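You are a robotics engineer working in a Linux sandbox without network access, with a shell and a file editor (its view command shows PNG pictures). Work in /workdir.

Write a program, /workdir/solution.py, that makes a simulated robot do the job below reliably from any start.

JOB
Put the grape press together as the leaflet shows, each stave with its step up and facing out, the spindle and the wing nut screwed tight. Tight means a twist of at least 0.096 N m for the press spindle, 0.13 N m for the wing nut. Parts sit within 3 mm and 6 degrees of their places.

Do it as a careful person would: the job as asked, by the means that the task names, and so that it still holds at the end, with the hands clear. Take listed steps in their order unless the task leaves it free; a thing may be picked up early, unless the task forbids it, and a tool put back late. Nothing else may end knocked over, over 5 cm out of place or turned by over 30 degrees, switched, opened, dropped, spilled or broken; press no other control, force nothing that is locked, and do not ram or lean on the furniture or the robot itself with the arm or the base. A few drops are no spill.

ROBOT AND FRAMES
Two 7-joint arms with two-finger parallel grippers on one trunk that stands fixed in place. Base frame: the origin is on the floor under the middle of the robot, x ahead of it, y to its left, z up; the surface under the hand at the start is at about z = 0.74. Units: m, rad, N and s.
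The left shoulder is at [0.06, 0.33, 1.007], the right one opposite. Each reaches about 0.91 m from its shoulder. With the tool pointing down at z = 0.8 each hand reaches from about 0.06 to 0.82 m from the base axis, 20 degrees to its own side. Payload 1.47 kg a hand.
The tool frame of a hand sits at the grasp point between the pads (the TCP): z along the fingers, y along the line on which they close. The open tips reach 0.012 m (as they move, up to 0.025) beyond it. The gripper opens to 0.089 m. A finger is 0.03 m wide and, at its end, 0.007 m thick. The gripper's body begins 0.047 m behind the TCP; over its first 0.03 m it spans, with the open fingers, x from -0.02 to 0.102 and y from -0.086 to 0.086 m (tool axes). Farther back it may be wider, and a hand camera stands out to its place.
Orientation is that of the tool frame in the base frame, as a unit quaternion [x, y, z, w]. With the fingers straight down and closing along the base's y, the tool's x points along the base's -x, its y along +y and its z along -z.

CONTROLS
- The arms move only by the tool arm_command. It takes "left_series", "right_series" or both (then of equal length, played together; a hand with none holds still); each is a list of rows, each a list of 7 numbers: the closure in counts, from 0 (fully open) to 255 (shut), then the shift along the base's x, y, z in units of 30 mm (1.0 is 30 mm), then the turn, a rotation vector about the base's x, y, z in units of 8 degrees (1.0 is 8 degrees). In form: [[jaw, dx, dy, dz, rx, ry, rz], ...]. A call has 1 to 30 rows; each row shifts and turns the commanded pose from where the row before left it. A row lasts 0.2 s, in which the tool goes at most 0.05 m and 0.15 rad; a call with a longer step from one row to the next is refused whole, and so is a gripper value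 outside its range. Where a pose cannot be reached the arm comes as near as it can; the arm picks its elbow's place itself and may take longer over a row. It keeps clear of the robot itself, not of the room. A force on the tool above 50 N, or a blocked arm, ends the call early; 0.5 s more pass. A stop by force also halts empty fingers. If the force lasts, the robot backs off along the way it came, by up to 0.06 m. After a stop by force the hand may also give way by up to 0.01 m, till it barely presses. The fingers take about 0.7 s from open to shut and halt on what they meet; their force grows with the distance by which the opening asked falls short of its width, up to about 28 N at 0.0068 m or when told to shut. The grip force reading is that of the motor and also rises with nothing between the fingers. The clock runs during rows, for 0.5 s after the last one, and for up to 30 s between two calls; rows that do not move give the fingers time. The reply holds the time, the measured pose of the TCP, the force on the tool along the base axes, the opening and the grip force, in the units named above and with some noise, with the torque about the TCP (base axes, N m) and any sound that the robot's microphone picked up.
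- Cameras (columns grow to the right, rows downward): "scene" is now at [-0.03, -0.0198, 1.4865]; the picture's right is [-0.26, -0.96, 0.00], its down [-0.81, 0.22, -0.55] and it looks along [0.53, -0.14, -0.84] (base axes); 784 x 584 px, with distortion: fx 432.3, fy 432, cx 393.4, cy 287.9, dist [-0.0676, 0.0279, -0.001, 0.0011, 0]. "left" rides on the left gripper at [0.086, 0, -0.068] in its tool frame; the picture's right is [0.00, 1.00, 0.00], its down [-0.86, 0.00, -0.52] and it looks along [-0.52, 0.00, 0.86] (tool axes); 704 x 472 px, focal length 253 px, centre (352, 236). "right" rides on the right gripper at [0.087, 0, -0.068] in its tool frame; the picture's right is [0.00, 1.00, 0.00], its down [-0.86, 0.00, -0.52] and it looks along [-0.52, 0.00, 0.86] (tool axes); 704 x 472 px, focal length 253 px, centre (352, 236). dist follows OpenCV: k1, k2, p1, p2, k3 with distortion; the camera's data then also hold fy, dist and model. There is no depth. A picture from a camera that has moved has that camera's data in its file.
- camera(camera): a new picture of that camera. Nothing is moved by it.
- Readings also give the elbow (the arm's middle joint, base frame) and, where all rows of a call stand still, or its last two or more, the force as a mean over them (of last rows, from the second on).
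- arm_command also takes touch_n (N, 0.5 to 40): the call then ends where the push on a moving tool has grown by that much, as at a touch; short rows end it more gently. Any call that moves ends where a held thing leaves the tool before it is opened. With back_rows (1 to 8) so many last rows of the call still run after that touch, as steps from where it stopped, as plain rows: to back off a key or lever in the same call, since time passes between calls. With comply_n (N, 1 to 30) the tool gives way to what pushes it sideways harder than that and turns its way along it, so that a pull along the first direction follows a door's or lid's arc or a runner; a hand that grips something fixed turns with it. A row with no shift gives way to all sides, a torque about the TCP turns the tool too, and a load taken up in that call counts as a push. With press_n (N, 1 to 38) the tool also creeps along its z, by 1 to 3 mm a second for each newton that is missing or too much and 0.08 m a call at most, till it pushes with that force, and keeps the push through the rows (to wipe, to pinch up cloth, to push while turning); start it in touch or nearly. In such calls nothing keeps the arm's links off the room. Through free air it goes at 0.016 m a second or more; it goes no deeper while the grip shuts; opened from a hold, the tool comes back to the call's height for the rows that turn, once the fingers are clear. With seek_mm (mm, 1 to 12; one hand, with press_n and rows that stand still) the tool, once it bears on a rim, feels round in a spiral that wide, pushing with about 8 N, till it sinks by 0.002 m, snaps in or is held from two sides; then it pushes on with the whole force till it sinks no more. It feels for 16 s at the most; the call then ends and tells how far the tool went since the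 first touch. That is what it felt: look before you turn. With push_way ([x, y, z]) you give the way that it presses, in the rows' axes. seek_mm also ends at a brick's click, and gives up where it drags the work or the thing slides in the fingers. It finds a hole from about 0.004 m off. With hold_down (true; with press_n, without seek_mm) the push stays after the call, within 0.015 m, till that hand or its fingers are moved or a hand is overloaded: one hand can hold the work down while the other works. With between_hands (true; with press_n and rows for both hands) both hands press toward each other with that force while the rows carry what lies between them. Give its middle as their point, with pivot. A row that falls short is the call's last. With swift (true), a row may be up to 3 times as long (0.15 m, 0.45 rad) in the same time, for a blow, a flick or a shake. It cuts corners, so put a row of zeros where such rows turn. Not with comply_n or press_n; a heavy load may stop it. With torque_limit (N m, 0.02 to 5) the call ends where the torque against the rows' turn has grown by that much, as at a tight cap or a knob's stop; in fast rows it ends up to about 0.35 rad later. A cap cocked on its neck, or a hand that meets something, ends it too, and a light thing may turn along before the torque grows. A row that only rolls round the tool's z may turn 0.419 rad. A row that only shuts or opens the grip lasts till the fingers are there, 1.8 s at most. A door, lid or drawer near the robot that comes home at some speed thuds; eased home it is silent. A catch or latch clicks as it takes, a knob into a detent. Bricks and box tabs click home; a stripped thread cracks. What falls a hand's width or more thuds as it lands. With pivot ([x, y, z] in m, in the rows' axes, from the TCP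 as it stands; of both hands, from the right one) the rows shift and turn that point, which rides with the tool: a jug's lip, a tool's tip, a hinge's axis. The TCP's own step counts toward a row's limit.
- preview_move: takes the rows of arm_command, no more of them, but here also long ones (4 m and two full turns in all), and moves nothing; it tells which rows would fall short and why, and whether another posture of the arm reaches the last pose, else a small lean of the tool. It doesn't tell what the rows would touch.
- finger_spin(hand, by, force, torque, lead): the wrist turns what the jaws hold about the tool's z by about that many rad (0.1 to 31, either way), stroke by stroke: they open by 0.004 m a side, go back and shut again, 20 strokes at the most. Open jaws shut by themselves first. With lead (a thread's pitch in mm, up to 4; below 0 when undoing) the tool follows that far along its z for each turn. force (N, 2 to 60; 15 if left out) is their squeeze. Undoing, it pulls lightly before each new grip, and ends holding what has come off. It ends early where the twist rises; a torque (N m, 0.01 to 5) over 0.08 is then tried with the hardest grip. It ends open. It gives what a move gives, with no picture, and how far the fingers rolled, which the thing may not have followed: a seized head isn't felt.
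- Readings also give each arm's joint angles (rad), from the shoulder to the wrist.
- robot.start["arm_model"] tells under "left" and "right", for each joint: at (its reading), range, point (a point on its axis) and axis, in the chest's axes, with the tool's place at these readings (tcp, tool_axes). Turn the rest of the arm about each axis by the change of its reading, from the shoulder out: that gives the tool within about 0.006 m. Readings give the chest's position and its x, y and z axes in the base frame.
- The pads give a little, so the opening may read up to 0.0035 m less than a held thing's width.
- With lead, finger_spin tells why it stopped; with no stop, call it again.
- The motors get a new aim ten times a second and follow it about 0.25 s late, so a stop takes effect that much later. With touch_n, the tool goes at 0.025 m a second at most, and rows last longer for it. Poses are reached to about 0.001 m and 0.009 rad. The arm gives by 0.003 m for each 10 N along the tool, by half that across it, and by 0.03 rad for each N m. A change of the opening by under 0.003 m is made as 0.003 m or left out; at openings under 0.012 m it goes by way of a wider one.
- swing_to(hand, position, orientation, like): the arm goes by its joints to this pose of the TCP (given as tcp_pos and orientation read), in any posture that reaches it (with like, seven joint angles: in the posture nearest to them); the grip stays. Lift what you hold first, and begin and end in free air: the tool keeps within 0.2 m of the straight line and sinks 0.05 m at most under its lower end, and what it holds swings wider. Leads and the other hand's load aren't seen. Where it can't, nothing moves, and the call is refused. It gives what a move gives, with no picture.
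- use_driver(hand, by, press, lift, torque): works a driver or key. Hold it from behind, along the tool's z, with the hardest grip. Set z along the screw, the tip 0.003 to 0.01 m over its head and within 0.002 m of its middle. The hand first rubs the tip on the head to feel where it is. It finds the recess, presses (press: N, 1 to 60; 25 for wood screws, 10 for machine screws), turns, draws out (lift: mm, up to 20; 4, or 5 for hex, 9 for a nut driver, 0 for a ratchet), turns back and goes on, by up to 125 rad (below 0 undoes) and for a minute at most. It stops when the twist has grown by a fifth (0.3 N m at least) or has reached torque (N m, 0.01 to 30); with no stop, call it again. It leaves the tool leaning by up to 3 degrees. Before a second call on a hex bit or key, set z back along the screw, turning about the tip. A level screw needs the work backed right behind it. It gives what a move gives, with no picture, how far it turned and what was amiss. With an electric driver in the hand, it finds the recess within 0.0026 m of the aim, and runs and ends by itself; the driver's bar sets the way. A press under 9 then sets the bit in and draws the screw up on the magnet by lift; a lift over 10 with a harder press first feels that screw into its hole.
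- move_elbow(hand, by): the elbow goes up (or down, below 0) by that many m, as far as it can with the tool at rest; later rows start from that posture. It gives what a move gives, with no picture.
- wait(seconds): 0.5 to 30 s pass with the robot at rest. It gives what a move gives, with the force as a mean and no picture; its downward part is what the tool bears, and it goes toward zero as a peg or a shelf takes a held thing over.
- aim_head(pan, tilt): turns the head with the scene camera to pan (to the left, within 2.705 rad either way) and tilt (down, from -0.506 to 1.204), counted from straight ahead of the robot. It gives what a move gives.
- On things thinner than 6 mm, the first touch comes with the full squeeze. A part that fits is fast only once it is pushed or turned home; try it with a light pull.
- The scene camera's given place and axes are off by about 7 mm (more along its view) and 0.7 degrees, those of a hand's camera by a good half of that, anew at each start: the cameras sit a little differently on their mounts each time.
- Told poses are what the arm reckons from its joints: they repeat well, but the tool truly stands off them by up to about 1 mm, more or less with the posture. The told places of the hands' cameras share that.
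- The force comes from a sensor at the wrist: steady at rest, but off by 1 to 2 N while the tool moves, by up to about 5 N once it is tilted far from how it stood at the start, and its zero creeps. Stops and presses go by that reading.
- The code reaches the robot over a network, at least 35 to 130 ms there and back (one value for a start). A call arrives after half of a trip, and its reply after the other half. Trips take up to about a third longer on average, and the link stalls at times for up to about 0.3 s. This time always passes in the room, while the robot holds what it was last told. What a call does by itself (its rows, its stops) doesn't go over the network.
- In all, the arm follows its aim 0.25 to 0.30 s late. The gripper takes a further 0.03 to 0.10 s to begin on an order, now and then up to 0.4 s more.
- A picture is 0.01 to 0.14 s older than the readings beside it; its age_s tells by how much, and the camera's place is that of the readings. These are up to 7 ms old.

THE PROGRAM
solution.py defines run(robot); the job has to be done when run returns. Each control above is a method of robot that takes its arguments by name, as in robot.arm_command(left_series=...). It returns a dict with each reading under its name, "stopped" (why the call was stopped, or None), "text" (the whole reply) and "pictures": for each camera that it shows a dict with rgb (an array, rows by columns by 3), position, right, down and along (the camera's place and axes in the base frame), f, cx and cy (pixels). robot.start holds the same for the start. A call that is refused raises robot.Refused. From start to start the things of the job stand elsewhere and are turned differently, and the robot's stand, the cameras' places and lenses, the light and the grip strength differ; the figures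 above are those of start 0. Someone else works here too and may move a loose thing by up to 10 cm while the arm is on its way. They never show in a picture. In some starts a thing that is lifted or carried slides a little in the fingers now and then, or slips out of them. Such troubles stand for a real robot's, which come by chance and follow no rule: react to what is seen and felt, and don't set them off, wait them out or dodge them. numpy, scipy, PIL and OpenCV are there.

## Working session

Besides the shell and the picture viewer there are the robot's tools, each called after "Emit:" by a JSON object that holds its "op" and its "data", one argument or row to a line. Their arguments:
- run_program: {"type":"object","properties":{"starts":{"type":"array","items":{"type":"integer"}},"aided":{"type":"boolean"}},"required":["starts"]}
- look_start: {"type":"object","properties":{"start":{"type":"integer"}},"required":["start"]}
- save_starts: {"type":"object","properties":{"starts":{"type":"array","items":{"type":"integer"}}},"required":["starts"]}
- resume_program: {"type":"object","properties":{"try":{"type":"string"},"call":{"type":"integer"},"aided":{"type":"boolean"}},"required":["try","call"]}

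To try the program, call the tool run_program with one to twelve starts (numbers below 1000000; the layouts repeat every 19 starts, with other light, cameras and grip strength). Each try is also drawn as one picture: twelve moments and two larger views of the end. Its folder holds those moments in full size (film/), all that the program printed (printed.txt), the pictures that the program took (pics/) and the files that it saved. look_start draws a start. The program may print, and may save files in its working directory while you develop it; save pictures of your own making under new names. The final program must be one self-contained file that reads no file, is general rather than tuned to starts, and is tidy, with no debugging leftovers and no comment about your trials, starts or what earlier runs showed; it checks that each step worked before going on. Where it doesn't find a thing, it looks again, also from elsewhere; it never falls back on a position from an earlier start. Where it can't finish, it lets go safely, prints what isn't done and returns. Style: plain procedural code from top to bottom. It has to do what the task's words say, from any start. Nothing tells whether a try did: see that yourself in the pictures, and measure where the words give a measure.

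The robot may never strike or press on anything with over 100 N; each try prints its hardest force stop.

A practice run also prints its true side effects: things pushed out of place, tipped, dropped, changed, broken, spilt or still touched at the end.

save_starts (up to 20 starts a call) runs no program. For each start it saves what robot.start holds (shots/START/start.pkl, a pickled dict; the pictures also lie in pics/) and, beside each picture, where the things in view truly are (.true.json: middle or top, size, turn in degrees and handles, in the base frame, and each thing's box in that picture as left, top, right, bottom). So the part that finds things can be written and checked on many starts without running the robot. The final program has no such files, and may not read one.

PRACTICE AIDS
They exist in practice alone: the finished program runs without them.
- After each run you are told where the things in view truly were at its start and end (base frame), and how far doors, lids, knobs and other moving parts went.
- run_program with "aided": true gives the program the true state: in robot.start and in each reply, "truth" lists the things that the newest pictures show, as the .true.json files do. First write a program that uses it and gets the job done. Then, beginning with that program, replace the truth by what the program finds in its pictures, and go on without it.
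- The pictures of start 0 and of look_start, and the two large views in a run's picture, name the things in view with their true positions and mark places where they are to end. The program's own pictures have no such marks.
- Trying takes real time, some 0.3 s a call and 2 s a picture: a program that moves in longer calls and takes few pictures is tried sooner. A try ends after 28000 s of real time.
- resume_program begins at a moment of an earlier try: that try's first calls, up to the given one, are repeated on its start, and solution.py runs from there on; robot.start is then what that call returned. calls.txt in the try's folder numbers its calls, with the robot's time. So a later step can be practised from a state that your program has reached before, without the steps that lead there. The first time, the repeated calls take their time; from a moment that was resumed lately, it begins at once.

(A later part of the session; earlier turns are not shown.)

```bash
cd /workdir; cat src/10_head.py src/20_shapes.py src/30_vision.py
```

```text
"""Puts the grape press together in the order of its leaflet.

Parts are found by fitting their edges in the pictures of the hand cameras, and are set in by feel.
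Lengths are in metres and angles in degrees. A pose is a 4 x 4 matrix in the base frame; a part's own
frame lies in the middle of its underside, with z up.
"""
import cv2
import numpy as np
from scipy.spatial.transform import Rotation

robot = None
state = {}


class Trouble(Exception):
    """A step went wrong."""


def attempt(step, *arguments):
    """Runs a step. Gives what went wrong, or None."""
    try:
        step(*arguments)
    except Trouble as trouble:
        return str(trouble)
    return None


# ---------------------------------------------------------------- poses

def pose_of(place=(0, 0, 0), yaw=0.0, pitch=0.0, roll=0.0):
    pose = np.eye(4)
    pose[:3, :3] = Rotation.from_euler("ZYX", [yaw, pitch, roll], degrees=True).as_matrix()
    pose[:3, 3] = place
    return pose


def nudge(step):
    """The pose for a shift and a rotation vector, six numbers in all."""
    pose = pose_of(step[:3])
    pose[:3, :3] = Rotation.from_rotvec(step[3:]).as_matrix()
    return pose


def shifted(pose, x=0.0, y=0.0, z=0.0):
    return pose_of((x, y, z)) @ pose


def aim(place, facing, lean=0.0):
    """A tool pose with the fingers down and the camera toward facing; with lean the fingers point that way too."""
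    return pose_of(place, facing, -lean) @ np.diag([1, -1, -1, 1])


def carry(pose, points):
    return np.asarray(points, float) @ pose[:3, :3].T + pose[:3, 3]


def inverse(pose):
    return np.linalg.inv(pose)


def yaw_of(pose):
    return np.degrees(np.arctan2(pose[1, 0], pose[0, 0]))


def tilt_of(pose):
    return np.degrees(np.arccos(min(1.0, abs(pose[2, 2]))))


def wrap(angle, period=360.0):
    return (angle + period / 2) % period - period / 2


def heading(angle):
    return np.array([np.cos(np.radians(angle)), np.sin(np.radians(angle)), 0.0])


def apart(a, b):
    """The level distance between two poses."""
    return np.linalg.norm(a[:2, 3] - b[:2, 3])


# ---------------------------------------------------------------- shapes of the parts

def polygon(apothem, sides=0, x=0.0, y=0.0, turn=0.0):
    """Corners of a regular polygon with a side facing along x; without a number of sides, of a circle."""
    sides = sides or max(12, int(apothem * 3000))
    angles = (np.arange(sides) + 0.5) * 2 * np.pi / sides + np.radians(turn)
    return np.c_[np.cos(angles), np.sin(angles)] * apothem / np.cos(np.pi / sides) + [x, y]


def rectangle(x0, x1, y0, y1, turn=0.0):
    return np.array([[x0, y0], [x1, y0], [x1, y1], [x0, y1]]) @ pose_of(yaw=turn)[:2, :2].T


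def line(a, b):
    """Samples of a straight edge: rows of a point and the direction there."""
    a, b = np.array(a, float), np.array(b, float)
    length = np.linalg.norm(b - a)
    count = max(1, int(length / 0.002))
    along = (np.arange(count)[:, None] + 1) / (count + 1)
    return np.c_[a + along * (b - a), np.tile((b - a) / length, (count, 1))]


def outline(corners, z):
    return np.vstack([line([*a, z], [*b, z]) for a, b in zip(corners, np.roll(corners, -1, axis=0))])


def ring(radius, z, sides=0, **where):
    return outline(polygon(radius, sides, **where), z)


def prism(corners, z0, z1):
    """A convex solid: rows of an outward normal and its offset."""
    sides = np.roll(corners, -1, axis=0) - corners
    normals = np.c_[sides[:, 1], -sides[:, 0]] / np.linalg.norm(sides, axis=1)[:, None]
    walls = np.c_[normals, np.zeros(len(corners)), (normals * corners).sum(1)]
    return np.vstack([walls, [0, 0, 1, z1], [0, 0, -1, -z0]])


def cylinder(radius, z0, z1):
    return prism(polygon(radius, 16), z0, z1)


def moved(pose, edges):
    return np.c_[carry(pose, edges[:, :3]), edges[:, 3:] @ pose[:3, :3].T]


def moved_solids(pose, solids):
    result = []
    for solid in solids:
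        normals = solid[:, :3] @ pose[:3, :3].T
        result.append(np.c_[normals, solid[:, 3] + normals @ pose[:3, 3]])
    return result


def shape(name, edges, solids=(), yaws=(0,), blanks=(), **facts):
    """A part: its edges, a thinned set of them for searching, the solids that can hide them, and its turns.

    Blanks are lines beside the part along which an edge speaks against it, so the search takes them crosswise.
    """
    thinned = [edge[np.linspace(0, len(edge) - 1, min(len(edge), 28)).astype(int)] for edge in edges]
    thinned += [np.c_[blank[:, :3], np.cross(blank[:, 3:], (0, 0, 1))] for blank in blanks]
    return dict(name=name, edges=np.vstack(edges), sparse=np.vstack(thinned), solids=list(solids), yaws=list(yaws),
                groups=edges, **facts)


def joined(name, members):
    """One shape of several parts, each with its pose."""
    return shape(name, [moved(pose, part["edges"]) for part, pose in members],
                 [solid for part, pose in members for solid in moved_solids(pose, part["solids"])])


def pinch(x, z, facing, lean=0.0, turn=0.0):
    """A grip, as the pose of the point between the fingertips in the part's frame."""
    return pose_of(yaw=turn) @ aim((x, 0, z), facing, lean)


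# A part's bulk is the room that it takes. Its width is the opening of the jaws that hold it by one of its grips.
ROUND = range(0, 360, 15)

BASE = shape(
    "press base",
    [ring(0.11185, 0.056), ring(0.10705, 0.056), ring(0.0138, 0.056), ring(0.0063, 0.056),
     ring(0.0024, 0.0695, y=0.0892), ring(0.0024, 0.0695, y=-0.0892)],
    bulk=cylinder(0.115, 0, 0.07))

DISC = shape(
    "drain disc",
    [ring(0.0618, 0.0027), ring(0.0204, 0.0155), ring(0.0152, 0.0155)],
    [cylinder(0.0204, 0, 0.0155), cylinder(0.0618, 0, 0.0027)],
    bulk=cylinder(0.062, 0, 0.016), width=0.0407, grips=[pinch(0, 0.0048, facing) for facing in ROUND])

HOOP_WALL = [prism(rectangle(0.0643, 0.0845, -0.021, 0.021, turn), 0, 0.022) for turn in range(0, 360, 30)]
EARS = shape(
    "ears",
    [np.vstack([line([x, side * 0.086, 0.022], [x, side * 0.101, 0.022]) for x in (-0.0105, -0.0045, 0.0045, 0.0105)])
     for side in (-1, 1)], HOOP_WALL)
POCKET_HOOP = shape(
    "pocket hoop",
    [ring(0.0845, 0.022, 12), ring(0.0643, 0.022, 12), EARS["edges"],
     np.vstack([outline(rectangle(0.0675, 0.0805, -0.0145, 0.0145, turn), 0.022) for turn in range(0, 360, 30)])],
    HOOP_WALL,
    yaws=range(-90, 90, 5), bulk=cylinder(0.09, 0, 0.022), width=0.02,
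    grips=[pinch(0.0744, 0.004, facing, turn=turn) for turn in (0, 30, 150, 180, 210, 330) for facing in (90, -90)])

STAVE_BODY, STAVE_TENON = rectangle(-0.00555, 0.00555, -0.01366, 0.01366), rectangle(-0.0056, 0.0009, -0.0116, 0.0116)
STAVE = shape(
    "stave",
    [outline(STAVE_TENON, 0.105), outline(STAVE_BODY, 0.0868), outline(STAVE_BODY, 0),
     np.vstack([line([*corner, 0], [*corner, 0.085]) for corner in STAVE_BODY]),
     np.vstack([line([*corner, 0.087], [*corner, 0.104]) for corner in STAVE_TENON])],
    [prism(STAVE_BODY, 0, 0.0868), prism(STAVE_TENON, 0.08, 0.105)],
    bulk=prism(STAVE_BODY, 0, 0.105), width=0.0118,
    grips=[pinch(0, 0.065, facing, lean) for facing in (90, -90) for lean in (0, 8, -8)])

TOP_HOOP = shape(
    "top hoop",
    [ring(0.0802, 0.020), ring(0.0772, 0.020), ring(0.0802, 0.0025), ring(0.077, 0.0018)],
    [prism(rectangle(0.0775, 0.0805, -0.008, 0.008, turn), 0, 0.020) for turn in range(0, 360, 10)],
    bulk=cylinder(0.081, 0, 0.02), width=0.004,
    grips=[pinch(0.0785, 0.009, facing, turn=turn) for turn in ROUND for facing in (90, -90)])

SPINDLE = shape(
    "spindle",
    [ring(0.00605, 0.1403), ring(0.006, 0)] + [line([0, y, 0.012], [0, y, 0.135]) for y in (0.008, -0.008)],
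    [cylinder(0.0078, 0.010, 0.139), cylinder(0.006, 0, 0.010)],
    bulk=cylinder(0.008, 0, 0.1403), width=0.016, grips=[pinch(0, 0.076, facing) for facing in ROUND])

LIE = pose_of((-0.07, 0, 0.008), pitch=90)
FALLEN_SPINDLE = shape(
    "fallen spindle",
    [line([-0.06, y, 0.008], [0.068, y, 0.008]) for y in (0.008, -0.008)]
    + [moved(LIE, np.vstack([ring(0.006, 0), ring(0.008, 0.010), ring(0.00605, 0.1403)]))],
    moved_solids(LIE, SPINDLE["solids"]),
    blanks=[line([0.078 * end, y, 0.008], [0.098 * end, y, 0.008]) for end in (1, -1) for y in (0.008, -0.008)],
    yaws=range(0, 180, 2), width=0.016,
    grips=[pinch(x, 0.003, facing) for x in (0, -0.022, 0.022, -0.044, 0.044) for facing in (0, 180)])

STAND = shape(
    "spindle's stand",
    [ring(0.026, 0.0465, 4), ring(0.0088, 0.0465), ring(0.00605, 0.1473)],
    [cylinder(0.008, 0, 0.145)], yaws=range(-45, 45, 6), bulk=cylinder(0.035, 0, 0.148))

EMPTY_STAND = shape("empty stand", [ring(0.026, 0.0465, 4)], bulk=cylinder(0.035, 0, 0.047))

PLATE = shape(
    "pressing plate",
    [ring(0.063, 0.014), ring(0.019, 0.056), ring(0.0088, 0.056)],
    [cylinder(0.019, 0, 0.056), cylinder(0.063, 0, 0.014)],
    bulk=cylinder(0.063, 0, 0.056), width=0.036, grips=[pinch(0, 0.038, facing) for facing in ROUND])

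BLOCK = shape(
    "block",
    [ring(0.025, 0.0283), ring(0.0093, 0.0283), ring(0.025, 0.0)], [cylinder(0.025, 0, 0.0283)],
    bulk=cylinder(0.025, 0, 0.0283), width=0.05,
    grips=[pinch(0, 0.014, facing, lean) for facing in ROUND for lean in (22, 32)])

NUT = shape(
    "wing nut",
    [ring(0.01417, 0.0252), ring(0.0088, 0.0252), ring(0.0208, 0.0023),
     np.vstack([line([end * x0, y, z0], [end * x1, y, z1]) for end in (1, -1) for y in (0.0037, -0.0037)
                for x0, z0, x1, z1 in ((0.016, 0.0264, 0.027, 0.0376), (0.027, 0.0376, 0.037, 0.0364))])],
    [cylinder(0.0142, 0, 0.0252)] + [prism(rectangle(x0, 0.038, -0.0037, 0.0037, turn), 0.008, z1)
                                     for x0, z1 in ((0.014, 0.026), (0.024, 0.032)) for turn in (0, 180)],
    yaws=range(-90, 90, 10), bulk=cylinder(0.04, 0, 0.038), width=0.0278,
    grips=[pinch(0, 0.008, facing) for facing in (-22.5, 157.5)])

SLOTS = [pose_of((x, y, 0.0054)) for x in (0.03, -0.03) for y in np.arange(-2.5, 3) * 0.05]


def rack_with(slots):
    """The rack with staves in these slots."""
    rails = [rectangle(0.0129, 0.0471, -0.1502, 0.1502, turn) for turn in (0, 180)]
    edges = [outline(rail, 0.0258) for rail in rails]
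    edges += [np.vstack([moved(SLOTS[slot], outline(corners, z)) for slot in slots[half::2]])
              for corners, z in ((STAVE_TENON, 0.105), (STAVE_BODY, 0.0868)) for half in range(min(2, len(slots)))]
    solids = [solid for slot in slots for solid in moved_solids(SLOTS[slot], STAVE["solids"])]
    return shape("stave rack", edges, solids + [prism(rail, 0, 0.0258) for rail in rails], yaws=range(90, 270, 2),
                 bulk=prism(rectangle(-0.048, 0.048, -0.151, 0.151), 0, 0.111 if slots else 0.026))

# ---------------------------------------------------------------- seeing

def tip_depth(width):
    """How far the fingertips reach beyond the TCP at this opening."""
    return np.sqrt(0.055 ** 2 - (width / 2 - 0.009) ** 2) - 0.030


def finger_solids(width):
    tip, half = tip_depth(width), width / 2
    solids = [prism(rectangle(-0.03, 0.04, -0.1, 0.1), -0.1, -0.045)]
    for turn in (0, 180):
        solids.append(prism(rectangle(-0.018, 0.018, half - 0.0005, half + 0.011, turn), -0.06, tip + 0.002))
        solids.append(prism(rectangle(-0.020, 0.020, half - 0.0005, half + 0.020, turn), -0.06, tip - 0.014))
        solids.append(prism(rectangle(-0.022, 0.022, half - 0.0005, 0.1, turn), -0.06, tip - 0.040))
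    return solids


def told_camera(picture):
    pose = pose_of(picture["position"])
    pose[:3, :3] = Rotation.from_matrix(np.c_[picture["right"], picture["down"], picture["along"]]).as_matrix()
    return pose


def make_view(hand, picture, width):
    image = 255 * (np.asarray(picture["rgb"], np.float32) / 255) ** 0.7
    told = told_camera(picture)
    tool = told @ inverse(state[hand]["camera"])
    return dict(hand=hand, image=cv2.GaussianBlur(image, (0, 0), 0.6), told=told, tool=tool,
                f=picture["f"], centre=np.array([picture["cx"] - 0.5, picture["cy"] - 0.5]),
                solids=moved_solids(tool, finger_solids(width)))


def camera_of(view):
    return view["told"] @ nudge(state[view["hand"]]["mount"])


def project(view, points):
    local = carry(inverse(camera_of(view)), points)
    return local[..., :2] / np.maximum(local[..., 2:], 0.005) * view["f"] + view["centre"]


def project_edges(view, points, directions):
    """Pixels of edge samples, and the edges' unit normals in the picture."""
    pixels = project(view, points)
    along = project(view, points + directions * 1e-4) - pixels
    return pixels, along[..., ::-1] * [1, -1] / (np.linalg.norm(along, axis=-1, keepdims=True) + 1e-9)


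def in_picture(view, pixels):
    return ((pixels > 5) & (pixels < np.array(view["image"].shape[1::-1]) - 6)).all(-1)


def hidden(view, points, solids):
    """Which points have one of the solids between them and the camera."""
    rays = camera_of(view)[:3, 3] - points
    result = np.zeros(len(points), bool)
    for solid in solids:
        slope = rays @ solid[:, :3].T + 1e-12
        crossing = (solid[:, 3] - 0.0004 - points @ solid[:, :3].T) / slope
        enter = np.where(slope < 0, crossing, 0).max(1)
        leave = np.where(slope > 0, crossing, 1).min(1)
        result |= enter < leave
    return result


def edge_field(view):
    """Per pixel, the direction of the edge as a doubled angle, with a length near 1 on any clear edge."""
    if "field" not in view:
        gx, gy = (cv2.Sobel(view["image"], cv2.CV_32F, *order) / 8 for order in ((1, 0), (0, 1)))
        xx, yy, xy = (gx * gx).sum(2), (gy * gy).sum(2), (gx * gy).sum(2)
        scale = (xx + yy + cv2.GaussianBlur(xx + yy, (0, 0), 2)) / 2 + 25
        view["field"] = cv2.GaussianBlur(np.dstack([(xx - yy) / scale, 2 * xy / scale]), (0, 0), 0.8)
    return view["field"]


def edge_scores(view, part, pose, places, solids=()):
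    """How well the picture agrees with the edges of the part, turned as in pose, at each of the places."""
    edges = moved(pose, part["sparse"])
    edges = edges[~hidden(view, edges[:, :3], [*moved_solids(pose, part["solids"]), *solids])]
    to_camera, scores = inverse(camera_of(view)), []
    x, y, z, dx, dy, dz = moved(to_camera, edges).T.astype(np.float32)
    shifts = ((places - pose[:3, 3]) @ to_camera[:3, :3].T).astype(np.float32)
    f, cx, cy = np.float32([view["f"], *view["centre"]])
    for shift in np.array_split(shifts, len(places) // 300 + 1):
        depth = np.maximum(z + shift[:, 2:], 0.005)
        u, v = (x + shift[:, :1]) / depth, (y + shift[:, 1:2]) / depth
        du, dv = dx - u * dz, dy - v * dz
        seen = cv2.remap(edge_field(view), u * f + cx, v * f + cy, cv2.INTER_LINEAR)
        agreement = seen[..., 0] * (dv * dv - du * du) - seen[..., 1] * 2 * du * dv
        scores.append((agreement / (du * du + dv * dv + 1e-9)).sum(1) / max(10, len(edges)))
    return np.concatenate(scores)


def agreement(view, part, pose, solids=()):
    return edge_scores(view, part, pose, pose[None, :3, 3], solids)[0]


def grid(centre, span, step, heights=(0.0,)):
    xs = np.arange(-round(span / step), round(span / step) + 1) * step
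    return np.stack(np.meshgrid(xs, xs, heights), -1).reshape(-1, 3) + centre


def search(view, part, poses, places, solids=()):
    """For each of the places, the best score among the turns of these poses, and which pose gave it."""
    scores = np.array([edge_scores(view, part, pose, places, solids) for pose in poses])
    return scores.max(0), scores.argmax(0)


def best_near(view, part, pose, span, heights=(0.0,), turns=(0.0,), solids=()):
    """The pose that agrees best with the picture, up to span from the given one."""
    poses, places = [pose @ pose_of(yaw=turn) for turn in turns], grid(pose[:3, 3], span, 0.001, heights)
    scores, which = search(view, part, poses, places, solids)
    return shifted(poses[which[scores.argmax()]], *(places[scores.argmax()] - pose[:3, 3]))


def match(view, part, pose, reach, solids=()):
    """Pairs the part's visible edge samples with edges of the picture up to reach pixels away."""
    edges = moved(pose, part["edges"])
    pixels, normals = project_edges(view, edges[:, :3], edges[:, 3:])
    blocking = [*view["solids"], *moved_solids(pose, part["solids"]), *solids]
    visible = in_picture(view, pixels) & ~hidden(view, edges[:, :3], blocking)
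    points, pixels, normals = part["edges"][visible, :3], pixels[visible], normals[visible]
    if not len(points):
        return dict(view=view, points=points, pixels=pixels, normals=normals, visible=0, close=0)
    steps = np.arange(-reach - 0.5, reach + 0.51, 0.25)
    probes = (pixels[:, None] + normals[:, None] * steps[:, None]).astype(np.float32)
    colours = cv2.remap(view["image"], probes[..., 0], probes[..., 1], cv2.INTER_CUBIC)
    contrast, steps = np.linalg.norm(colours[:, 4:] - colours[:, :-4], axis=2), steps[2:-2]
    before, here, after = contrast[:, :-2], contrast[:, 1:-1], contrast[:, 2:]
    worth = np.sqrt(here) * (here >= before) * (here > after) * (here > 5) * np.exp(-0.5 * (steps[1:-1] / reach) ** 2)
    best = np.arange(len(points)), worth.argmax(1)
    a, b, c = before[best], here[best], after[best]
    offsets = steps[1:-1][best[1]] + 0.125 * (a - c) / np.minimum(a - 2 * b + c, -1e-6)
    found = worth[best] > 0
    return dict(view=view, points=points[found], pixels=(pixels + normals * offsets[:, None])[found],
                normals=normals[found], visible=len(points), close=int((found & (abs(offsets) < 0.8)).sum()))


def solve(matches, start, change, slack, tolerance, tune=False):
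    """Refines the change of a pose, and with tune the camera's mount, to bring the edges onto their matches."""
    arm = state[matches[0]["view"]["hand"]]
    weight = 1 / np.r_[slack, MOUNT_SLACK if tune else [1e-9] * 6] ** 2
    for _ in range(5):
        pose = start @ nudge(change)
        normal, gradient = np.diag(weight), weight * np.r_[change, arm["mount"] * tune]
        for found in matches:
            view, points, normals = found["view"], found["points"], found["normals"]
            to_camera = inverse(camera_of(view)) @ pose
            local = carry(to_camera, points)
            flat = local[:, :2] / local[:, 2:]
            error = ((flat * view["f"] + view["centre"] - found["pixels"]) * normals).sum(1)
            pull = np.c_[normals, -(normals * flat).sum(1)] * view["f"] / local[:, 2:]
            own = pull @ to_camera[:3, :3]
            rows = np.c_[own, np.cross(points, own), -pull, -np.cross(local, pull)]
            trust = 1 / (1 + (error / tolerance) ** 2) / 0.6 ** 2
            normal += rows.T @ (rows * trust[:, None])
            gradient += rows.T @ (error * trust)
        step = -np.linalg.solve(normal, gradient)
        change = change + step[:6]
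        if tune:
            arm["mount"] = arm["mount"] + step[6:]
    return change


def fit(views, part, start, slack, solids=(), tune=False, reaches=(3, 2, 1.5, 1.5)):
    """Fits the part to the views. Gives its pose and the share of its visible edges that were seen there."""
    change = np.zeros(6)
    for reach in reaches:
        matches = [match(view, part, start @ nudge(change), reach, solids) for view in views]
        change = solve(matches, start, change, slack, reach / 4, tune)
    pose = start @ nudge(change)
    matches = [match(view, part, pose, 1.5, solids) for view in views]
    return pose, sum(m["close"] for m in matches) / max(30, sum(m["visible"] for m in matches))


MOUNT_SLACK = [0.004] * 3 + [0.01] * 3
LYING = [0.005, 0.005, 0.0003, 1e-5, 1e-5, 0.05]
PINCHED = [0.001, 0.0005, 0.002, 0.004, 0.005, 0.01]
SAGGING = [0.001, 0.0005, 0.002, 0.015, 0.005, 0.01]
FREE = [0.01] * 3 + [0.05] * 3
```

```bash
cd /workdir; cat src/40_motion.py src/50_find.py
```

```text
# ---------------------------------------------------------------- moving

HANDS = ("left", "right")
PARKS = dict(left=aim((0.30, 0.36, 1.10), 0), right=aim((0.30, -0.46, 1.10), 0))
FULL_OPENING = 0.0888


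def call(control, **arguments):
    state["reading"] = getattr(robot, control)(**arguments)
    return state["reading"]


def reading(hand, name):
    return np.array(state["reading"][f"{hand}_{name}"])


def tool(hand):
    pose = pose_of(reading(hand, "tcp_pos"))
    pose[:3, :3] = Rotation.from_quat(reading(hand, "orientation")).as_matrix()
    return pose


def hang(hand):
    """How far the hand and its load reach below the TCP."""
    load = state[hand]["load"]
    return max(0.025, 0.005 + inverse(load["held"])[2, 3]) if load else 0.025


def check_hold(hand):
    load = state[hand]["load"]
    if load and reading(hand, "grip_width") < 0.002:
        state[hand]["load"] = None
        raise Trouble(f"the {load['part']['name']} slipped out of the fingers")


def outward(hand, pose):
    """The level vector from the shoulder to the pose."""
    return (pose[:3, 3] - state[hand]["shoulder"]) * [1, 1, 0]


def bearing(hand, pose):
    return np.degrees(np.arctan2(*outward(hand, pose)[1::-1]))


def wrist_turn(hand, pose):
    """How far the camera is turned from the side of the hand that looks away from the shoulder."""
    x, y, _ = outward(hand, pose) @ pose[:3, :3]
    return np.degrees(np.arctan2(y, x))


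def stretch(hand, pose):
    """How far the wrist is from the shoulder."""
    wrist = carry(pose, -0.076 * heading(wrist_turn(hand, pose)) - [0, 0, 0.247])
    return np.linalg.norm(wrist - state[hand]["shoulder"])


def reaches(hand, pose):
    return abs(wrist_turn(hand, pose)) < 158 and 0.15 < stretch(hand, pose) < 0.636


def posture(hand, pose):
    """Joint angles for the pose with the elbow upright."""
    model = state[hand]["model"]
    first, last = model["axis"][0][2], -np.dot(model["axis"][6], model["tool_axes"][2])
    joints = np.radians([first * bearing(hand, pose), 0, 0, 110, 0, 75, last * wrist_turn(hand, pose)])
    for _ in range(15):
        link, points, axes = state["chest"], [], []
        for at, point, axis, joint in zip(model["at"], np.array(model["point"]), np.array(model["axis"]), joints):
            points.append(carry(link, point))
            axes.append(link[:3, :3] @ axis)
            link = link @ nudge(np.r_[point, axis * (joint - at)]) @ pose_of(-point)
        tcp = carry(link, model["tcp"])
        turn = Rotation.from_matrix(pose[:3, :3] @ np.array(model["tool_axes"]) @ link[:3, :3].T).as_rotvec()
        slopes = np.c_[np.cross(axes, tcp - points), axes].T * [1, 1, 0, 1, 1, 1, 1]
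        step = slopes.T @ np.linalg.solve(slopes @ slopes.T + 1e-4 * np.eye(6), np.r_[pose[:3, 3] - tcp, turn])
        joints = joints + step / max(1, abs(step).max() / 0.4)
    return np.clip(joints, -3.05, 3.05)


def swing(hand, pose, halvings=2):
    """Moves the arm by its joints. Where there is no direct way, it goes by a pose halfway, or else straight."""
    try:
        reply = call("swing_to", hand=hand, position=pose[:3, 3].tolist(), like=posture(hand, pose).tolist(),
                     orientation=Rotation.from_matrix(pose[:3, :3]).as_quat().tolist())
    except robot.Refused:
        if halvings:
            middle = (state[hand]["aim"] + pose) / 2
            facing = bearing(hand, middle) + (wrist_turn(hand, state[hand]["aim"]) + wrist_turn(hand, pose)) / 2
            swing(hand, aloft(hand, aim(middle[:3, 3], facing)), halvings - 1)
            swing(hand, pose, halvings - 1)
        elif not move(hand, pose) or abs(tool(hand) - pose).max() > 0.03:
            raise Trouble(f"the {hand} arm can't get to {pose[:3, 3].round(2)}")
        return
    state[hand].update(aim=tool(hand) if reply["stopped"] else pose, settled=False)
    check_hold(hand)
    if reply["stopped"]:
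        raise Trouble(f"the {hand} arm was stopped on its way")


def play(hand, rows, **options):
    """Runs rows of a shift and a rotation vector, then rests. Tells whether they ran to their end."""
    series = [[state[hand]["jaw"], *np.divide(row[:3], 0.03).tolist(), *(np.degrees(row[3:]) / 8).tolist()]
              for row in [*rows, np.zeros(6), np.zeros(6)]]
    reply = call("arm_command", **{f"{hand}_series": series}, **options)
    start, total = state[hand]["aim"], np.sum([np.zeros(6), *rows], axis=0)
    if reply["stopped"] and total[:3].any():
        total *= np.clip((tool(hand) - start)[:3, 3] @ total[:3] / (total[:3] @ total[:3]), 0, 1)
    commanded = pose_of(start[:3, 3]) @ nudge(total) @ shifted(start, *-start[:3, 3])
    if "now the measured one" in reply["text"] or abs(commanded - tool(hand)).max() > 0.03:
        commanded = tool(hand)
    state[hand].update(aim=commanded, settled=True)
    check_hold(hand)
    return not reply["stopped"]


def move(hand, goal, step=0.03, **options):
    """Moves the tool along a straight line. Tells whether it got there without being stopped."""
    start = state[hand]["aim"]
    change = np.r_[(goal - start)[:3, 3], Rotation.from_matrix(goal[:3, :3] @ start[:3, :3].T).as_rotvec()]
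    count = min(28, int(max(np.linalg.norm(change[:3]) / step, np.linalg.norm(change[3:]) / 0.12)) + 1)
    return play(hand, [change / count] * count, **options)


def rise(hand, height, **options):
    return move(hand, shifted(state[hand]["aim"], z=height), **options)


def sink(hand, level, **options):
    return rise(hand, level - state[hand]["aim"][2, 3], **options)


def set_jaws(hand, width):
    state[hand]["jaw"] = int(np.clip(round(255 * (1 - width / FULL_OPENING)), 0, 255))
    play(hand, [np.zeros(6)])


def eased(hand, pose):
    """The pose, leant about the lowest point of the hand and its load as far as it takes to reach it."""
    pivot = pose[:3, 3] - [0, 0, hang(hand)]
    for lean in range(0, 46, 3):
        turn = np.radians(lean) * heading(bearing(hand, pose) - 90)
        leant = nudge(np.r_[pivot, turn]) @ shifted(pose, *-pivot)
        if reaches(hand, leant):
            return leant
    return pose


def aloft(hand, pose):
    """The pose, raised so that the hand and its load pass over everything."""
    ceiling = max([0.89] + [thing["pose"][2, 3] + thing["part"]["bulk"][-2, 3] for thing in things_about()])
    load = state[hand]["load"]
    margin = 0.06 if load and load["part"] is SPINDLE else 0.025
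    return eased(hand, shifted(pose, z=max(0, ceiling + margin + hang(hand) - pose[2, 3])))


def travel(hand, goal):
    """Takes the hand up, over everything and down to the goal. The other hand makes way first."""
    for other in HANDS:
        if other != hand and goal is not PARKS[hand] and apart(tool(other), PARKS[other]) > 0.01:
            travel(other, PARKS[other])
    state["last"] = hand
    start, goal = state[hand]["aim"], eased(hand, goal)
    if aloft(hand, start)[2, 3] > start[2, 3] + 0.005 and not move(hand, aloft(hand, start)):
        raise Trouble(f"the {hand} arm was stopped on its way up")
    if aloft(hand, goal)[2, 3] < goal[2, 3] + 0.005:
        swing(hand, goal)
        return
    swing(hand, aloft(hand, goal))
    if not move(hand, goal, step=0.015):
        raise Trouble(f"the {hand} arm was stopped on its way down")


def look(hand):
    if not state[hand]["settled"]:
        call("wait", seconds=0.6)
        state[hand]["settled"] = True
    return make_view(hand, robot.camera(camera=hand)["pictures"][hand], float(reading(hand, "grip_width")))


# ---------------------------------------------------------------- finding the parts

# Places of the TCP from which the table is surveyed, counted from the press.
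OUTLOOKS = [("right", -0.14, -0.36), ("right", -0.20, 0.02), ("left", -0.14, 0.36), ("left", 0.04, 0.30),
            ("right", -0.02, -0.24), ("right", -0.24, -0.24), ("left", -0.24, 0.22), ("left", -0.04, 0.46)]

# Wrist turn, lean, roll, shift toward the shoulder and across, and height of the views that calibrate a camera.
CALIBRATION_VIEWS = [(0, 0, 0, 0, 0, 0.206), (120, 0, 0, 0.02, 0.05, 0.196), (80, 0, 0, 0.08, -0.03, 0.196),
                     (90, 0, 22, 0, 0, 0.196), (0, 30, 0, 0.08, 0, 0.186), (-80, 0, 0, 0.08, 0.03, 0.196),
                     (-90, 25, 0, 0.03, 0.06, 0.186), (-120, 0, 0, 0.02, -0.05, 0.196)]


def things_about():
    """Every thing whose place is known, loose or built in."""
    return state["loose"] + [dict(part=part, pose=state["press"] @ seat) for part, seat in state["built"]]


def solids_about(but=None):
    return [solid for thing in things_about() if thing is not but
            for solid in moved_solids(thing["pose"], thing["part"]["solids"])]


def gaps(points, but=None):
    """How far each point is from the nearest known thing."""
    result = np.full(len(points), 1.0)
    for thing in things_about():
        if thing is not but:
            bulk = moved_solids(thing["pose"], [thing["part"]["bulk"]])[0]
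            result = np.minimum(result, (points @ bulk[:, :3].T - bulk[:, 3]).max(1))
    return result


def levelled(hand, pose):
    """The pose set on the table as this arm reckons it."""
    return pose_of((*pose[:2, 3], state[hand]["table"]), yaw_of(pose))


def refit(view, part, pose, span=0.005, solids=()):
    """Fits a part that stands up to span from the pose. Gives the pose and how much of the part was seen."""
    turns = np.arange(-4, 5) if len(part["yaws"]) > 1 else [0]
    pose, seen = fit([view], part, best_near(view, part, pose, span, turns=turns, solids=solids), LYING, solids)
    if part is POCKET_HOOP:
        pose = max((pose @ pose_of(yaw=turn) for turn in range(-60, 91, 30)),
                   key=lambda turned: agreement(view, EARS, turned, view["solids"]))
    return pose, seen


def stands_at(view, part, pose, least):
    """The part's exact pose, if the picture agrees at least so well with a part standing here, else None."""
    pose, _ = refit(view, part, pose, 0.002, solids_about())
    return pose if agreement(view, part, pose, view["solids"] + solids_about()) > least else None


def look_over(hand, pose, turn):
    """Looks down on a place, with the wrist at this turn."""
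    facing = bearing(hand, pose) + turn
    travel(hand, aloft(hand, aim(pose[:3, 3] - 0.03 * heading(facing), facing, 10)))
    return look(hand)


def candidates(view, part, centre, span, but=None):
    """The likeliest places of the part on the table, up to span round the centre, and how much of it is seen there."""
    places = grid(levelled(view["hand"], centre)[:3, 3], span, 0.003)
    places = places[in_picture(view, project(view, places))]
    places = places[gaps(places + [0, 0, 0.001], but) > 0.01]
    if len(places):
        poses = [pose_of(np.median(places, axis=0), yaw) for yaw in part["yaws"]]
        scores, which = search(view, part, poses, places)
        for _ in range(3):
            best = scores.argmax()
            scores[np.linalg.norm(places - places[best], axis=1) < 0.02] = -1
            yield refit(view, part, pose_of(places[best], part["yaws"][which[best]]), 0.004)


def scan(view, part, centre, span, but=None):
    """The sightings of the part up to span round the centre, with their worth, best first."""
    sightings = []
    for pose, seen in candidates(view, part, centre, span, but):
        score = agreement(view, part, pose)
        if seen > 0.6 and score > 0.42 and seen + score > 1.25:
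            sightings.append((seen + score, pose))
    return sorted(sightings, key=lambda sighting: -sighting[0])


def overviews(first):
    """Views of the table from one outlook after the other, beginning with this hand."""
    for hand, x, y in sorted(OUTLOOKS, key=lambda outlook: outlook[0] != first):
        place = state["press"][:3, 3] + [x, y, 0.31]
        ahead = max(0, 0.37 - place[0])
        travel(hand, aim(place + [ahead, 0, 0], 0, 25 - 140 * ahead))
        yield look(hand)


def survey(parts, first):
    """Looks over the table till these parts are seen clearly, and notes where they are."""
    doubtful = [dict(part=part, worth=0.0) for part in parts]
    for view in overviews(first):
        for thing in doubtful:
            for worth, pose in scan(view, thing["part"], view["tool"], 0.42, but=thing)[:1]:
                if not thing["worth"]:
                    state["loose"].append(thing)
                if worth > thing["worth"]:
                    thing.update(worth=worth, pose=pose)
        doubtful = [thing for thing in doubtful if thing["worth"] < 1.4]
        if not doubtful:
            return


def find(part):
    """The note on a loose thing. Where there is none, the table is searched again."""
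    if not any(thing["part"] is part for thing in state["loose"]):
        survey([part], state["last"])
    for thing in state["loose"]:
        if thing["part"] is part:
            return thing
    raise Trouble(f"the {part['name']} wasn't found")


def forget(thing):
    state["loose"] = [other for other in state["loose"] if other is not thing]


def find_base():
    """The rough place of the press base, from a camera that isn't calibrated yet."""
    for x, y in ((0.42, -0.10), (0.42, -0.30), (0.44, 0.05), (0.55, -0.15)):
        travel("right", aim((x, y, 1.06), 0, 25))
        view = look("right")
        places = grid((x + 0.1, y, 0.74), 0.35, 0.003, (-0.008, 0, 0.008))
        places = places[in_picture(view, project(view, places))]
        place = places[search(view, BASE, [pose_of(np.median(places, axis=0))], places)[0].argmax()]
        pose, seen = fit([view], BASE, pose_of(place), FREE)
        if seen > 0.55:
            return pose_of((*pose[:2, 3], 0.74))
    raise Trouble("the press base wasn't found")


def calibrate(hand):
    """Finds how the hand's camera sits on its mount, and the press's exact place, from views of the base."""
    press, views, matches = state["press"], [], []
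    way, excess = bearing(hand, press), max(0, np.linalg.norm(outward(hand, press)) - 0.64)
    for turn, lean, roll, back, across, height in CALIBRATION_VIEWS:
        place = press[:3, 3] - heading(way) * (excess + back) + heading(way + 90) * across + [0, 0, height]
        travel(hand, aim(place, way + turn, lean) @ pose_of(roll=-roll))
        view = look(hand)
        pose, seen = fit([view], BASE, best_near(view, BASE, press, 0.022, np.arange(-0.012, 0.013, 0.003)), FREE)
        if seen > 0.5:
            views.append(view)
            matches.append(match(view, BASE, pose, 1.5))
    if len(views) < 6:
        return False
    slack, change = [0.02, 0.02, 0.01, 1e-5, 1e-5, 0.02], np.zeros(6)
    for tolerance in (10, 1):
        change = solve(matches, press, change, slack, tolerance, tune=True)
    pose = max((press @ nudge(change) @ pose_of(yaw=turn) for turn in np.arange(-45, 45, 0.5)),
               key=lambda turned: sum(agreement(view, BASE, turned) for view in views))
    pose, seen = fit(views, BASE, pose, slack, tune=True, reaches=(2, 1.5, 1.5))
    if seen < 0.7:
        state[hand]["mount"] = np.zeros(6)
        return False
    state["press"] = pose
    state[hand].update(press=pose, table=pose[2, 3])
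    return True
```

```bash
cd /workdir; cat src/60_handle.py
```

```text
# ---------------------------------------------------------------- handling a part

def hand_points(width):
    """Points on the outside of the hand at this opening, in the tool frame."""
    half, tip = width / 2, tip_depth(width)
    layers = [(-0.015, 0.015, half + 0.008, tip), (-0.018, 0.018, half + 0.02, tip - 0.025),
              (-0.04, 0.04, half + 0.045, -0.047), (0, 0.105, 0.03, -0.047), (-0.05, 0.05, 0.06, -0.12)]
    return np.vstack([outline(rectangle(x0, x1, -y, y), z)[::4, :3] for x0, x1, y, z in layers])


def grip_pose(part, grip):
    """The pose of the tool in the part's frame."""
    return grip @ pose_of((0, 0, -tip_depth(part["width"])))


def ease(hand, pose, turn=0.0):
    """How easy a tool pose is: the arm short but not folded, the wrist at this turn, the camera over the table."""
    if not (reaches(hand, pose) and reaches(hand, shifted(pose, z=0.025))):
        return -np.inf
    camera = carry(pose, (0.1, 0, -0.05))
    return -(np.linalg.norm(outward(hand, pose)) + 2 * max(0, 0.25 - stretch(hand, pose))
             + abs(wrist_turn(hand, pose) - turn) / 2000 + np.linalg.norm(camera[:2] - [0.3, state["press"][1, 3]]) / 2)


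def best_seat(hand, held, seats, turn=0.0):
    """Of these equally good seats in the press, the easiest for a part that lies so in the tool frame."""
    return max(((ease(hand, state["press"] @ seat @ inverse(held), turn), seat) for seat in seats),
               key=lambda choice: choice[0])


def room(pose, points, but=None):
    """What the room round these points of a thing at this pose is worth, on the scale of ease."""
    return 20 * min(0.02, gaps(carry(pose, points), but).min())


def choose_grip(thing, part, pose, seats):
    """The hand and the grip with which the part at this pose is best taken to one of the seats."""
    points, best = hand_points(part["width"] + 0.016), (-np.inf, None, None)
    for hand in HANDS:
        for grip in (grip_pose(part, grip) for grip in part["grips"]):
            worth = ease(hand, pose @ grip)
            if worth > -np.inf:
                worth += room(pose @ grip, points, but=thing) + best_seat(hand, inverse(grip), seats)[0]
            best = max(best, (worth, hand, grip), key=lambda choice: choice[0])
    if best[1] is None:
        forget(thing)
        raise Trouble(f"the {part['name']} lies out of reach")
    return best[1:]


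def sight(hand, thing, goal, opening):
    """Looks at a thing from over its grip and notes its exact pose. Gives the view, or None if it isn't there."""
    travel(hand, shifted(goal, z=0.075))
    set_jaws(hand, opening)
    view = look(hand)
    pose, seen = refit(view, thing["part"], levelled(hand, thing["pose"]), 0.006, solids_about(but=thing))
    sightings = scan(view, thing["part"], thing["pose"], 0.13, but=thing) if seen < 0.55 else []
    if sightings:
        thing["pose"] = sightings[0][1]
    elif seen > 0.45:
        thing["pose"] = pose
        return view
    else:
        forget(thing)
    return None


def grasp(hand, part, pose, grip, depth=0.0):
    """Goes down round the part at this pose, shuts the jaws and lifts it, out of a hole of that depth."""
    goal = pose @ grip
    if not (move(hand, shifted(goal, z=0.04), step=0.015) and move(hand, shifted(goal, z=0.01), step=0.005, touch_n=4)
            and move(hand, goal, step=0.003, touch_n=4)):
        raise Trouble(f"the fingers struck something at the {part['name']}")
    error = inverse(tool(hand)) @ goal
    set_jaws(hand, 0)
    if abs(reading(hand, "grip_width") - part["width"]) > min(0.004, part["width"] / 2):
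        state["missed"] = part
        raise Trouble(f"the {part['name']} isn't between the fingers")
    held = nudge([error[0, 3], 0, error[2, 3], 0, error[0, 2], 0]) @ inverse(grip)
    state[hand]["load"] = dict(part=part, held=held, home=pose, depth=depth)
    if not rise(hand, depth + 0.02, step=0.008):
        raise Trouble(f"the {part['name']} is stuck")


def let_go(hand):
    state[hand]["load"] = None
    set_jaws(hand, min(FULL_OPENING, reading(hand, "grip_width") + 0.01))
    rise(hand, 0.025, step=0.01)


def fetch(sought, seats, part=None, at=np.eye(4), depth=0.0):
    """Finds a loose thing and picks it up, or the part that stands at a place in it. Gives the hand and the thing."""
    part = part or sought
    for _ in range(6):
        thing = find(sought)
        hand, grip = choose_grip(thing, part, thing["pose"] @ at, seats)
        if sight(hand, thing, thing["pose"] @ at @ grip, part["width"] + 0.02):
            grasp(hand, part, thing["pose"] @ at, grip, depth)
            return hand, thing
    raise Trouble(f"the {part['name']} wasn't seen clearly")


def see_load(view):
    """Notes how far the held part has slid and sagged in the fingers."""
    load = state[view["hand"]]["load"]
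    tips = view["tool"] @ pose_of((0, 0, tip_depth(load["part"]["width"])))
    lie = inverse(tips) @ view["tool"] @ load["held"]
    held = joined("load", [(load["part"], lie)])
    slack, sags = (SAGGING, (0, 2)) if abs(lie[1, 3]) > 0.03 else (PINCHED, (0,))
    starts = [tips @ pose_of((x, 0, z), roll=sag * np.sign(lie[1, 3]))
              for x in np.arange(-2, 3) * 0.0025 for z in np.arange(7) * 0.0025 for sag in sags]
    pose, seen = max((fit([view], held, start, slack) for start in starts),
                     key=lambda found: found[1] - 10 * np.linalg.norm((found[0] - tips)[:3, 3]))
    if seen > 0.55:
        load["held"] = inverse(view["tool"]) @ pose @ lie


def load_solids(view):
    load = state[view["hand"]]["load"]
    return moved_solids(view["tool"] @ load["held"], load["part"]["solids"]) if load else []


def see_press(view, solids=()):
    """Notes where the press stands, as this arm reckons it in its present posture."""
    arm, press, solids = state[view["hand"]], joined("press", state["built"]), [*load_solids(view), *solids]
    slack = [*LYING[:5], 0.003 if len(state["built"]) > 2 else 1e-5]
    for span, turns in ((0.003, [0]), (0.11, range(-14, 15, 2))):
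        start = best_near(view, press, levelled(view["hand"], arm["press"]), span, turns=turns, solids=solids)
        pose, seen = fit([view], press, start, slack, solids)
        if seen > 0.48:
            shift = apart(pose, state["press"])
            state["press"] = arm["press"] = pose
            if shift > 0.01:
                raise Trouble("the press has been moved")
            return
    raise Trouble("the press isn't seen")


def goal_for(hand, seat):
    """The tool's pose for the held part to be in this seat."""
    return state["press"] @ seat @ inverse(state[hand]["load"]["held"])


def bring(hand, seat, entry):
    """Carries the held part over its seat and looks."""
    travel(hand, shifted(goal_for(hand, seat), z=entry + 0.03))
    view = look(hand)
    if state[hand]["load"]["part"] is not SPINDLE:
        see_load(view)
    see_press(view)


def touch_down(hand, goal):
    """Lowers the held part till it bears, which is due at the goal, and notes how far it has slid in the fingers."""
    if not move(hand, shifted(goal, z=-0.006), step=0.002, touch_n=4):
        load = state[hand]["load"]
        load["held"] = load["held"] @ pose_of((0, 0, goal[2, 3] - tool(hand)[2, 3]))
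    rise(hand, 0.008, step=0.004)


def slide_home(hand, level, doubt):
    """Lowers the held part till the tool is at about this level, more firmly where the part sticks."""
    for force in (7, 10, 15, 20):
        sink(hand, level - 0.002, step=0.0015, touch_n=force)
        if tool(hand)[2, 3] < level + doubt:
            return


def set_in(hand, goal, entry, play, doubt=0.003):
    """Lowers the held part to the goal. Where it stops at the entry, that high over it, tries places round about."""
    foot, tried = state[hand]["load"]["held"][:3, 3], []
    offsets = grid(np.zeros(3), 4 * play, play / 3)
    oddness = np.linalg.norm(offsets / [1.5, 1, 1], axis=1) / play
    move(hand, shifted(goal, z=entry + 0.008), step=0.003, touch_n=3)
    for offset in offsets[oddness.argsort()[:(oddness < 3.2).sum()]]:
        wanted = carry(goal, foot + offset)[:2]
        if any(np.linalg.norm(wanted - place) < play for place in tried):
            continue
        if tried:
            rise(hand, 0.006, step=0.004)
        move(hand, shifted(state[hand]["aim"], *(wanted - carry(tool(hand), foot)[:2])), step=0.003)
        sink(hand, goal[2, 3] + max(entry - 0.008, -0.002), step=0.001, touch_n=4)
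        if not entry or tool(hand)[2, 3] < goal[2, 3] + entry - 1.6 * doubt:
            slide_home(hand, goal[2, 3], doubt)
            return
        tried.append(carry(tool(hand), foot)[:2])
    raise Trouble(f"the {state[hand]['load']['part']['name']} doesn't go in")


def confirm(hand, part, seat):
    """Checks in a picture, if need be from other sides, that the part sits in its seat, and notes it as built in."""
    move(hand, eased(hand, shifted(state[hand]["aim"], z=0.05)))
    for turn in (None, 70, -70):
        view = look_over(hand, state["press"] @ seat, turn) if turn else look(hand)
        see_press(view, moved_solids(state["press"] @ seat, part["solids"]))
        wanted = state["press"] @ seat
        pose = stands_at(view, part, wanted, 0.48)
        if pose is not None and apart(pose, wanted) < 0.005 and abs(yaw_of(inverse(wanted) @ pose)) < 15:
            state["built"].append((part, inverse(state["press"]) @ pose))
            state[hand]["due"] = None
            return
    raise Trouble(f"the {part['name']} isn't seen in its seat")


def built_in(part, seat):
    return any(other is part and np.linalg.norm((pose - seat)[:3, 3]) < 0.01 for other, pose in state["built"])


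def seats_at(height, turns=ROUND):
    return [pose_of((0, 0, height), turn) for turn in turns]


def put_on(part, seats, entry, play, short=0.0):
    """Puts a part into its seat. The hand can't follow it the last short way, on which it drifts toward the hand."""
    if built_in(part, seats[0]):
        return
    hand, thing = fetch(part, seats)
    seat = best_seat(hand, state[hand]["load"]["held"], seats)[1]
    state[hand]["due"] = part, seat
    bring(hand, seat, entry)
    drift = pose_of((0, short * state[hand]["load"]["held"][1, 3], 0))
    set_in(hand, shifted(goal_for(hand, seat) @ drift, z=short), entry - short, play)
    forget(thing)
    let_go(hand)
    confirm(hand, part, seat)


def put_down(hand, pose, depth):
    goal = pose @ inverse(state[hand]["load"]["held"])
    travel(hand, shifted(goal, z=depth + 0.03))
    set_in(hand, goal, depth, 0.0012)


def side_places(hand, step):
    """Places on the table on the hand's side of the press."""
    side = 1 if hand == "left" else -1
    return grid(levelled(hand, state["press"])[:3, 3] + [-0.04, side * 0.25, 0], 0.08, step)


def free_hand(hand):
    """Puts what the hand holds back, or else aside, and opens it. A part that has left it may be in its seat."""
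    load, due = state[hand]["load"], state[hand]["due"]
    near = due and apart(tool(hand), state["press"]) < 0.13
    state[hand]["due"] = None
    if load and attempt(put_down, hand, load["home"], load["depth"]) and state[hand]["load"]:
        places = side_places(hand, 0.02)
        put_down(hand, pose_of(places[gaps(places).argmax()], yaw_of(load["home"])), 0)
    if state[hand]["jaw"] == 255:
        let_go(hand)
    if near and not load:
        confirm(hand, *due)
```

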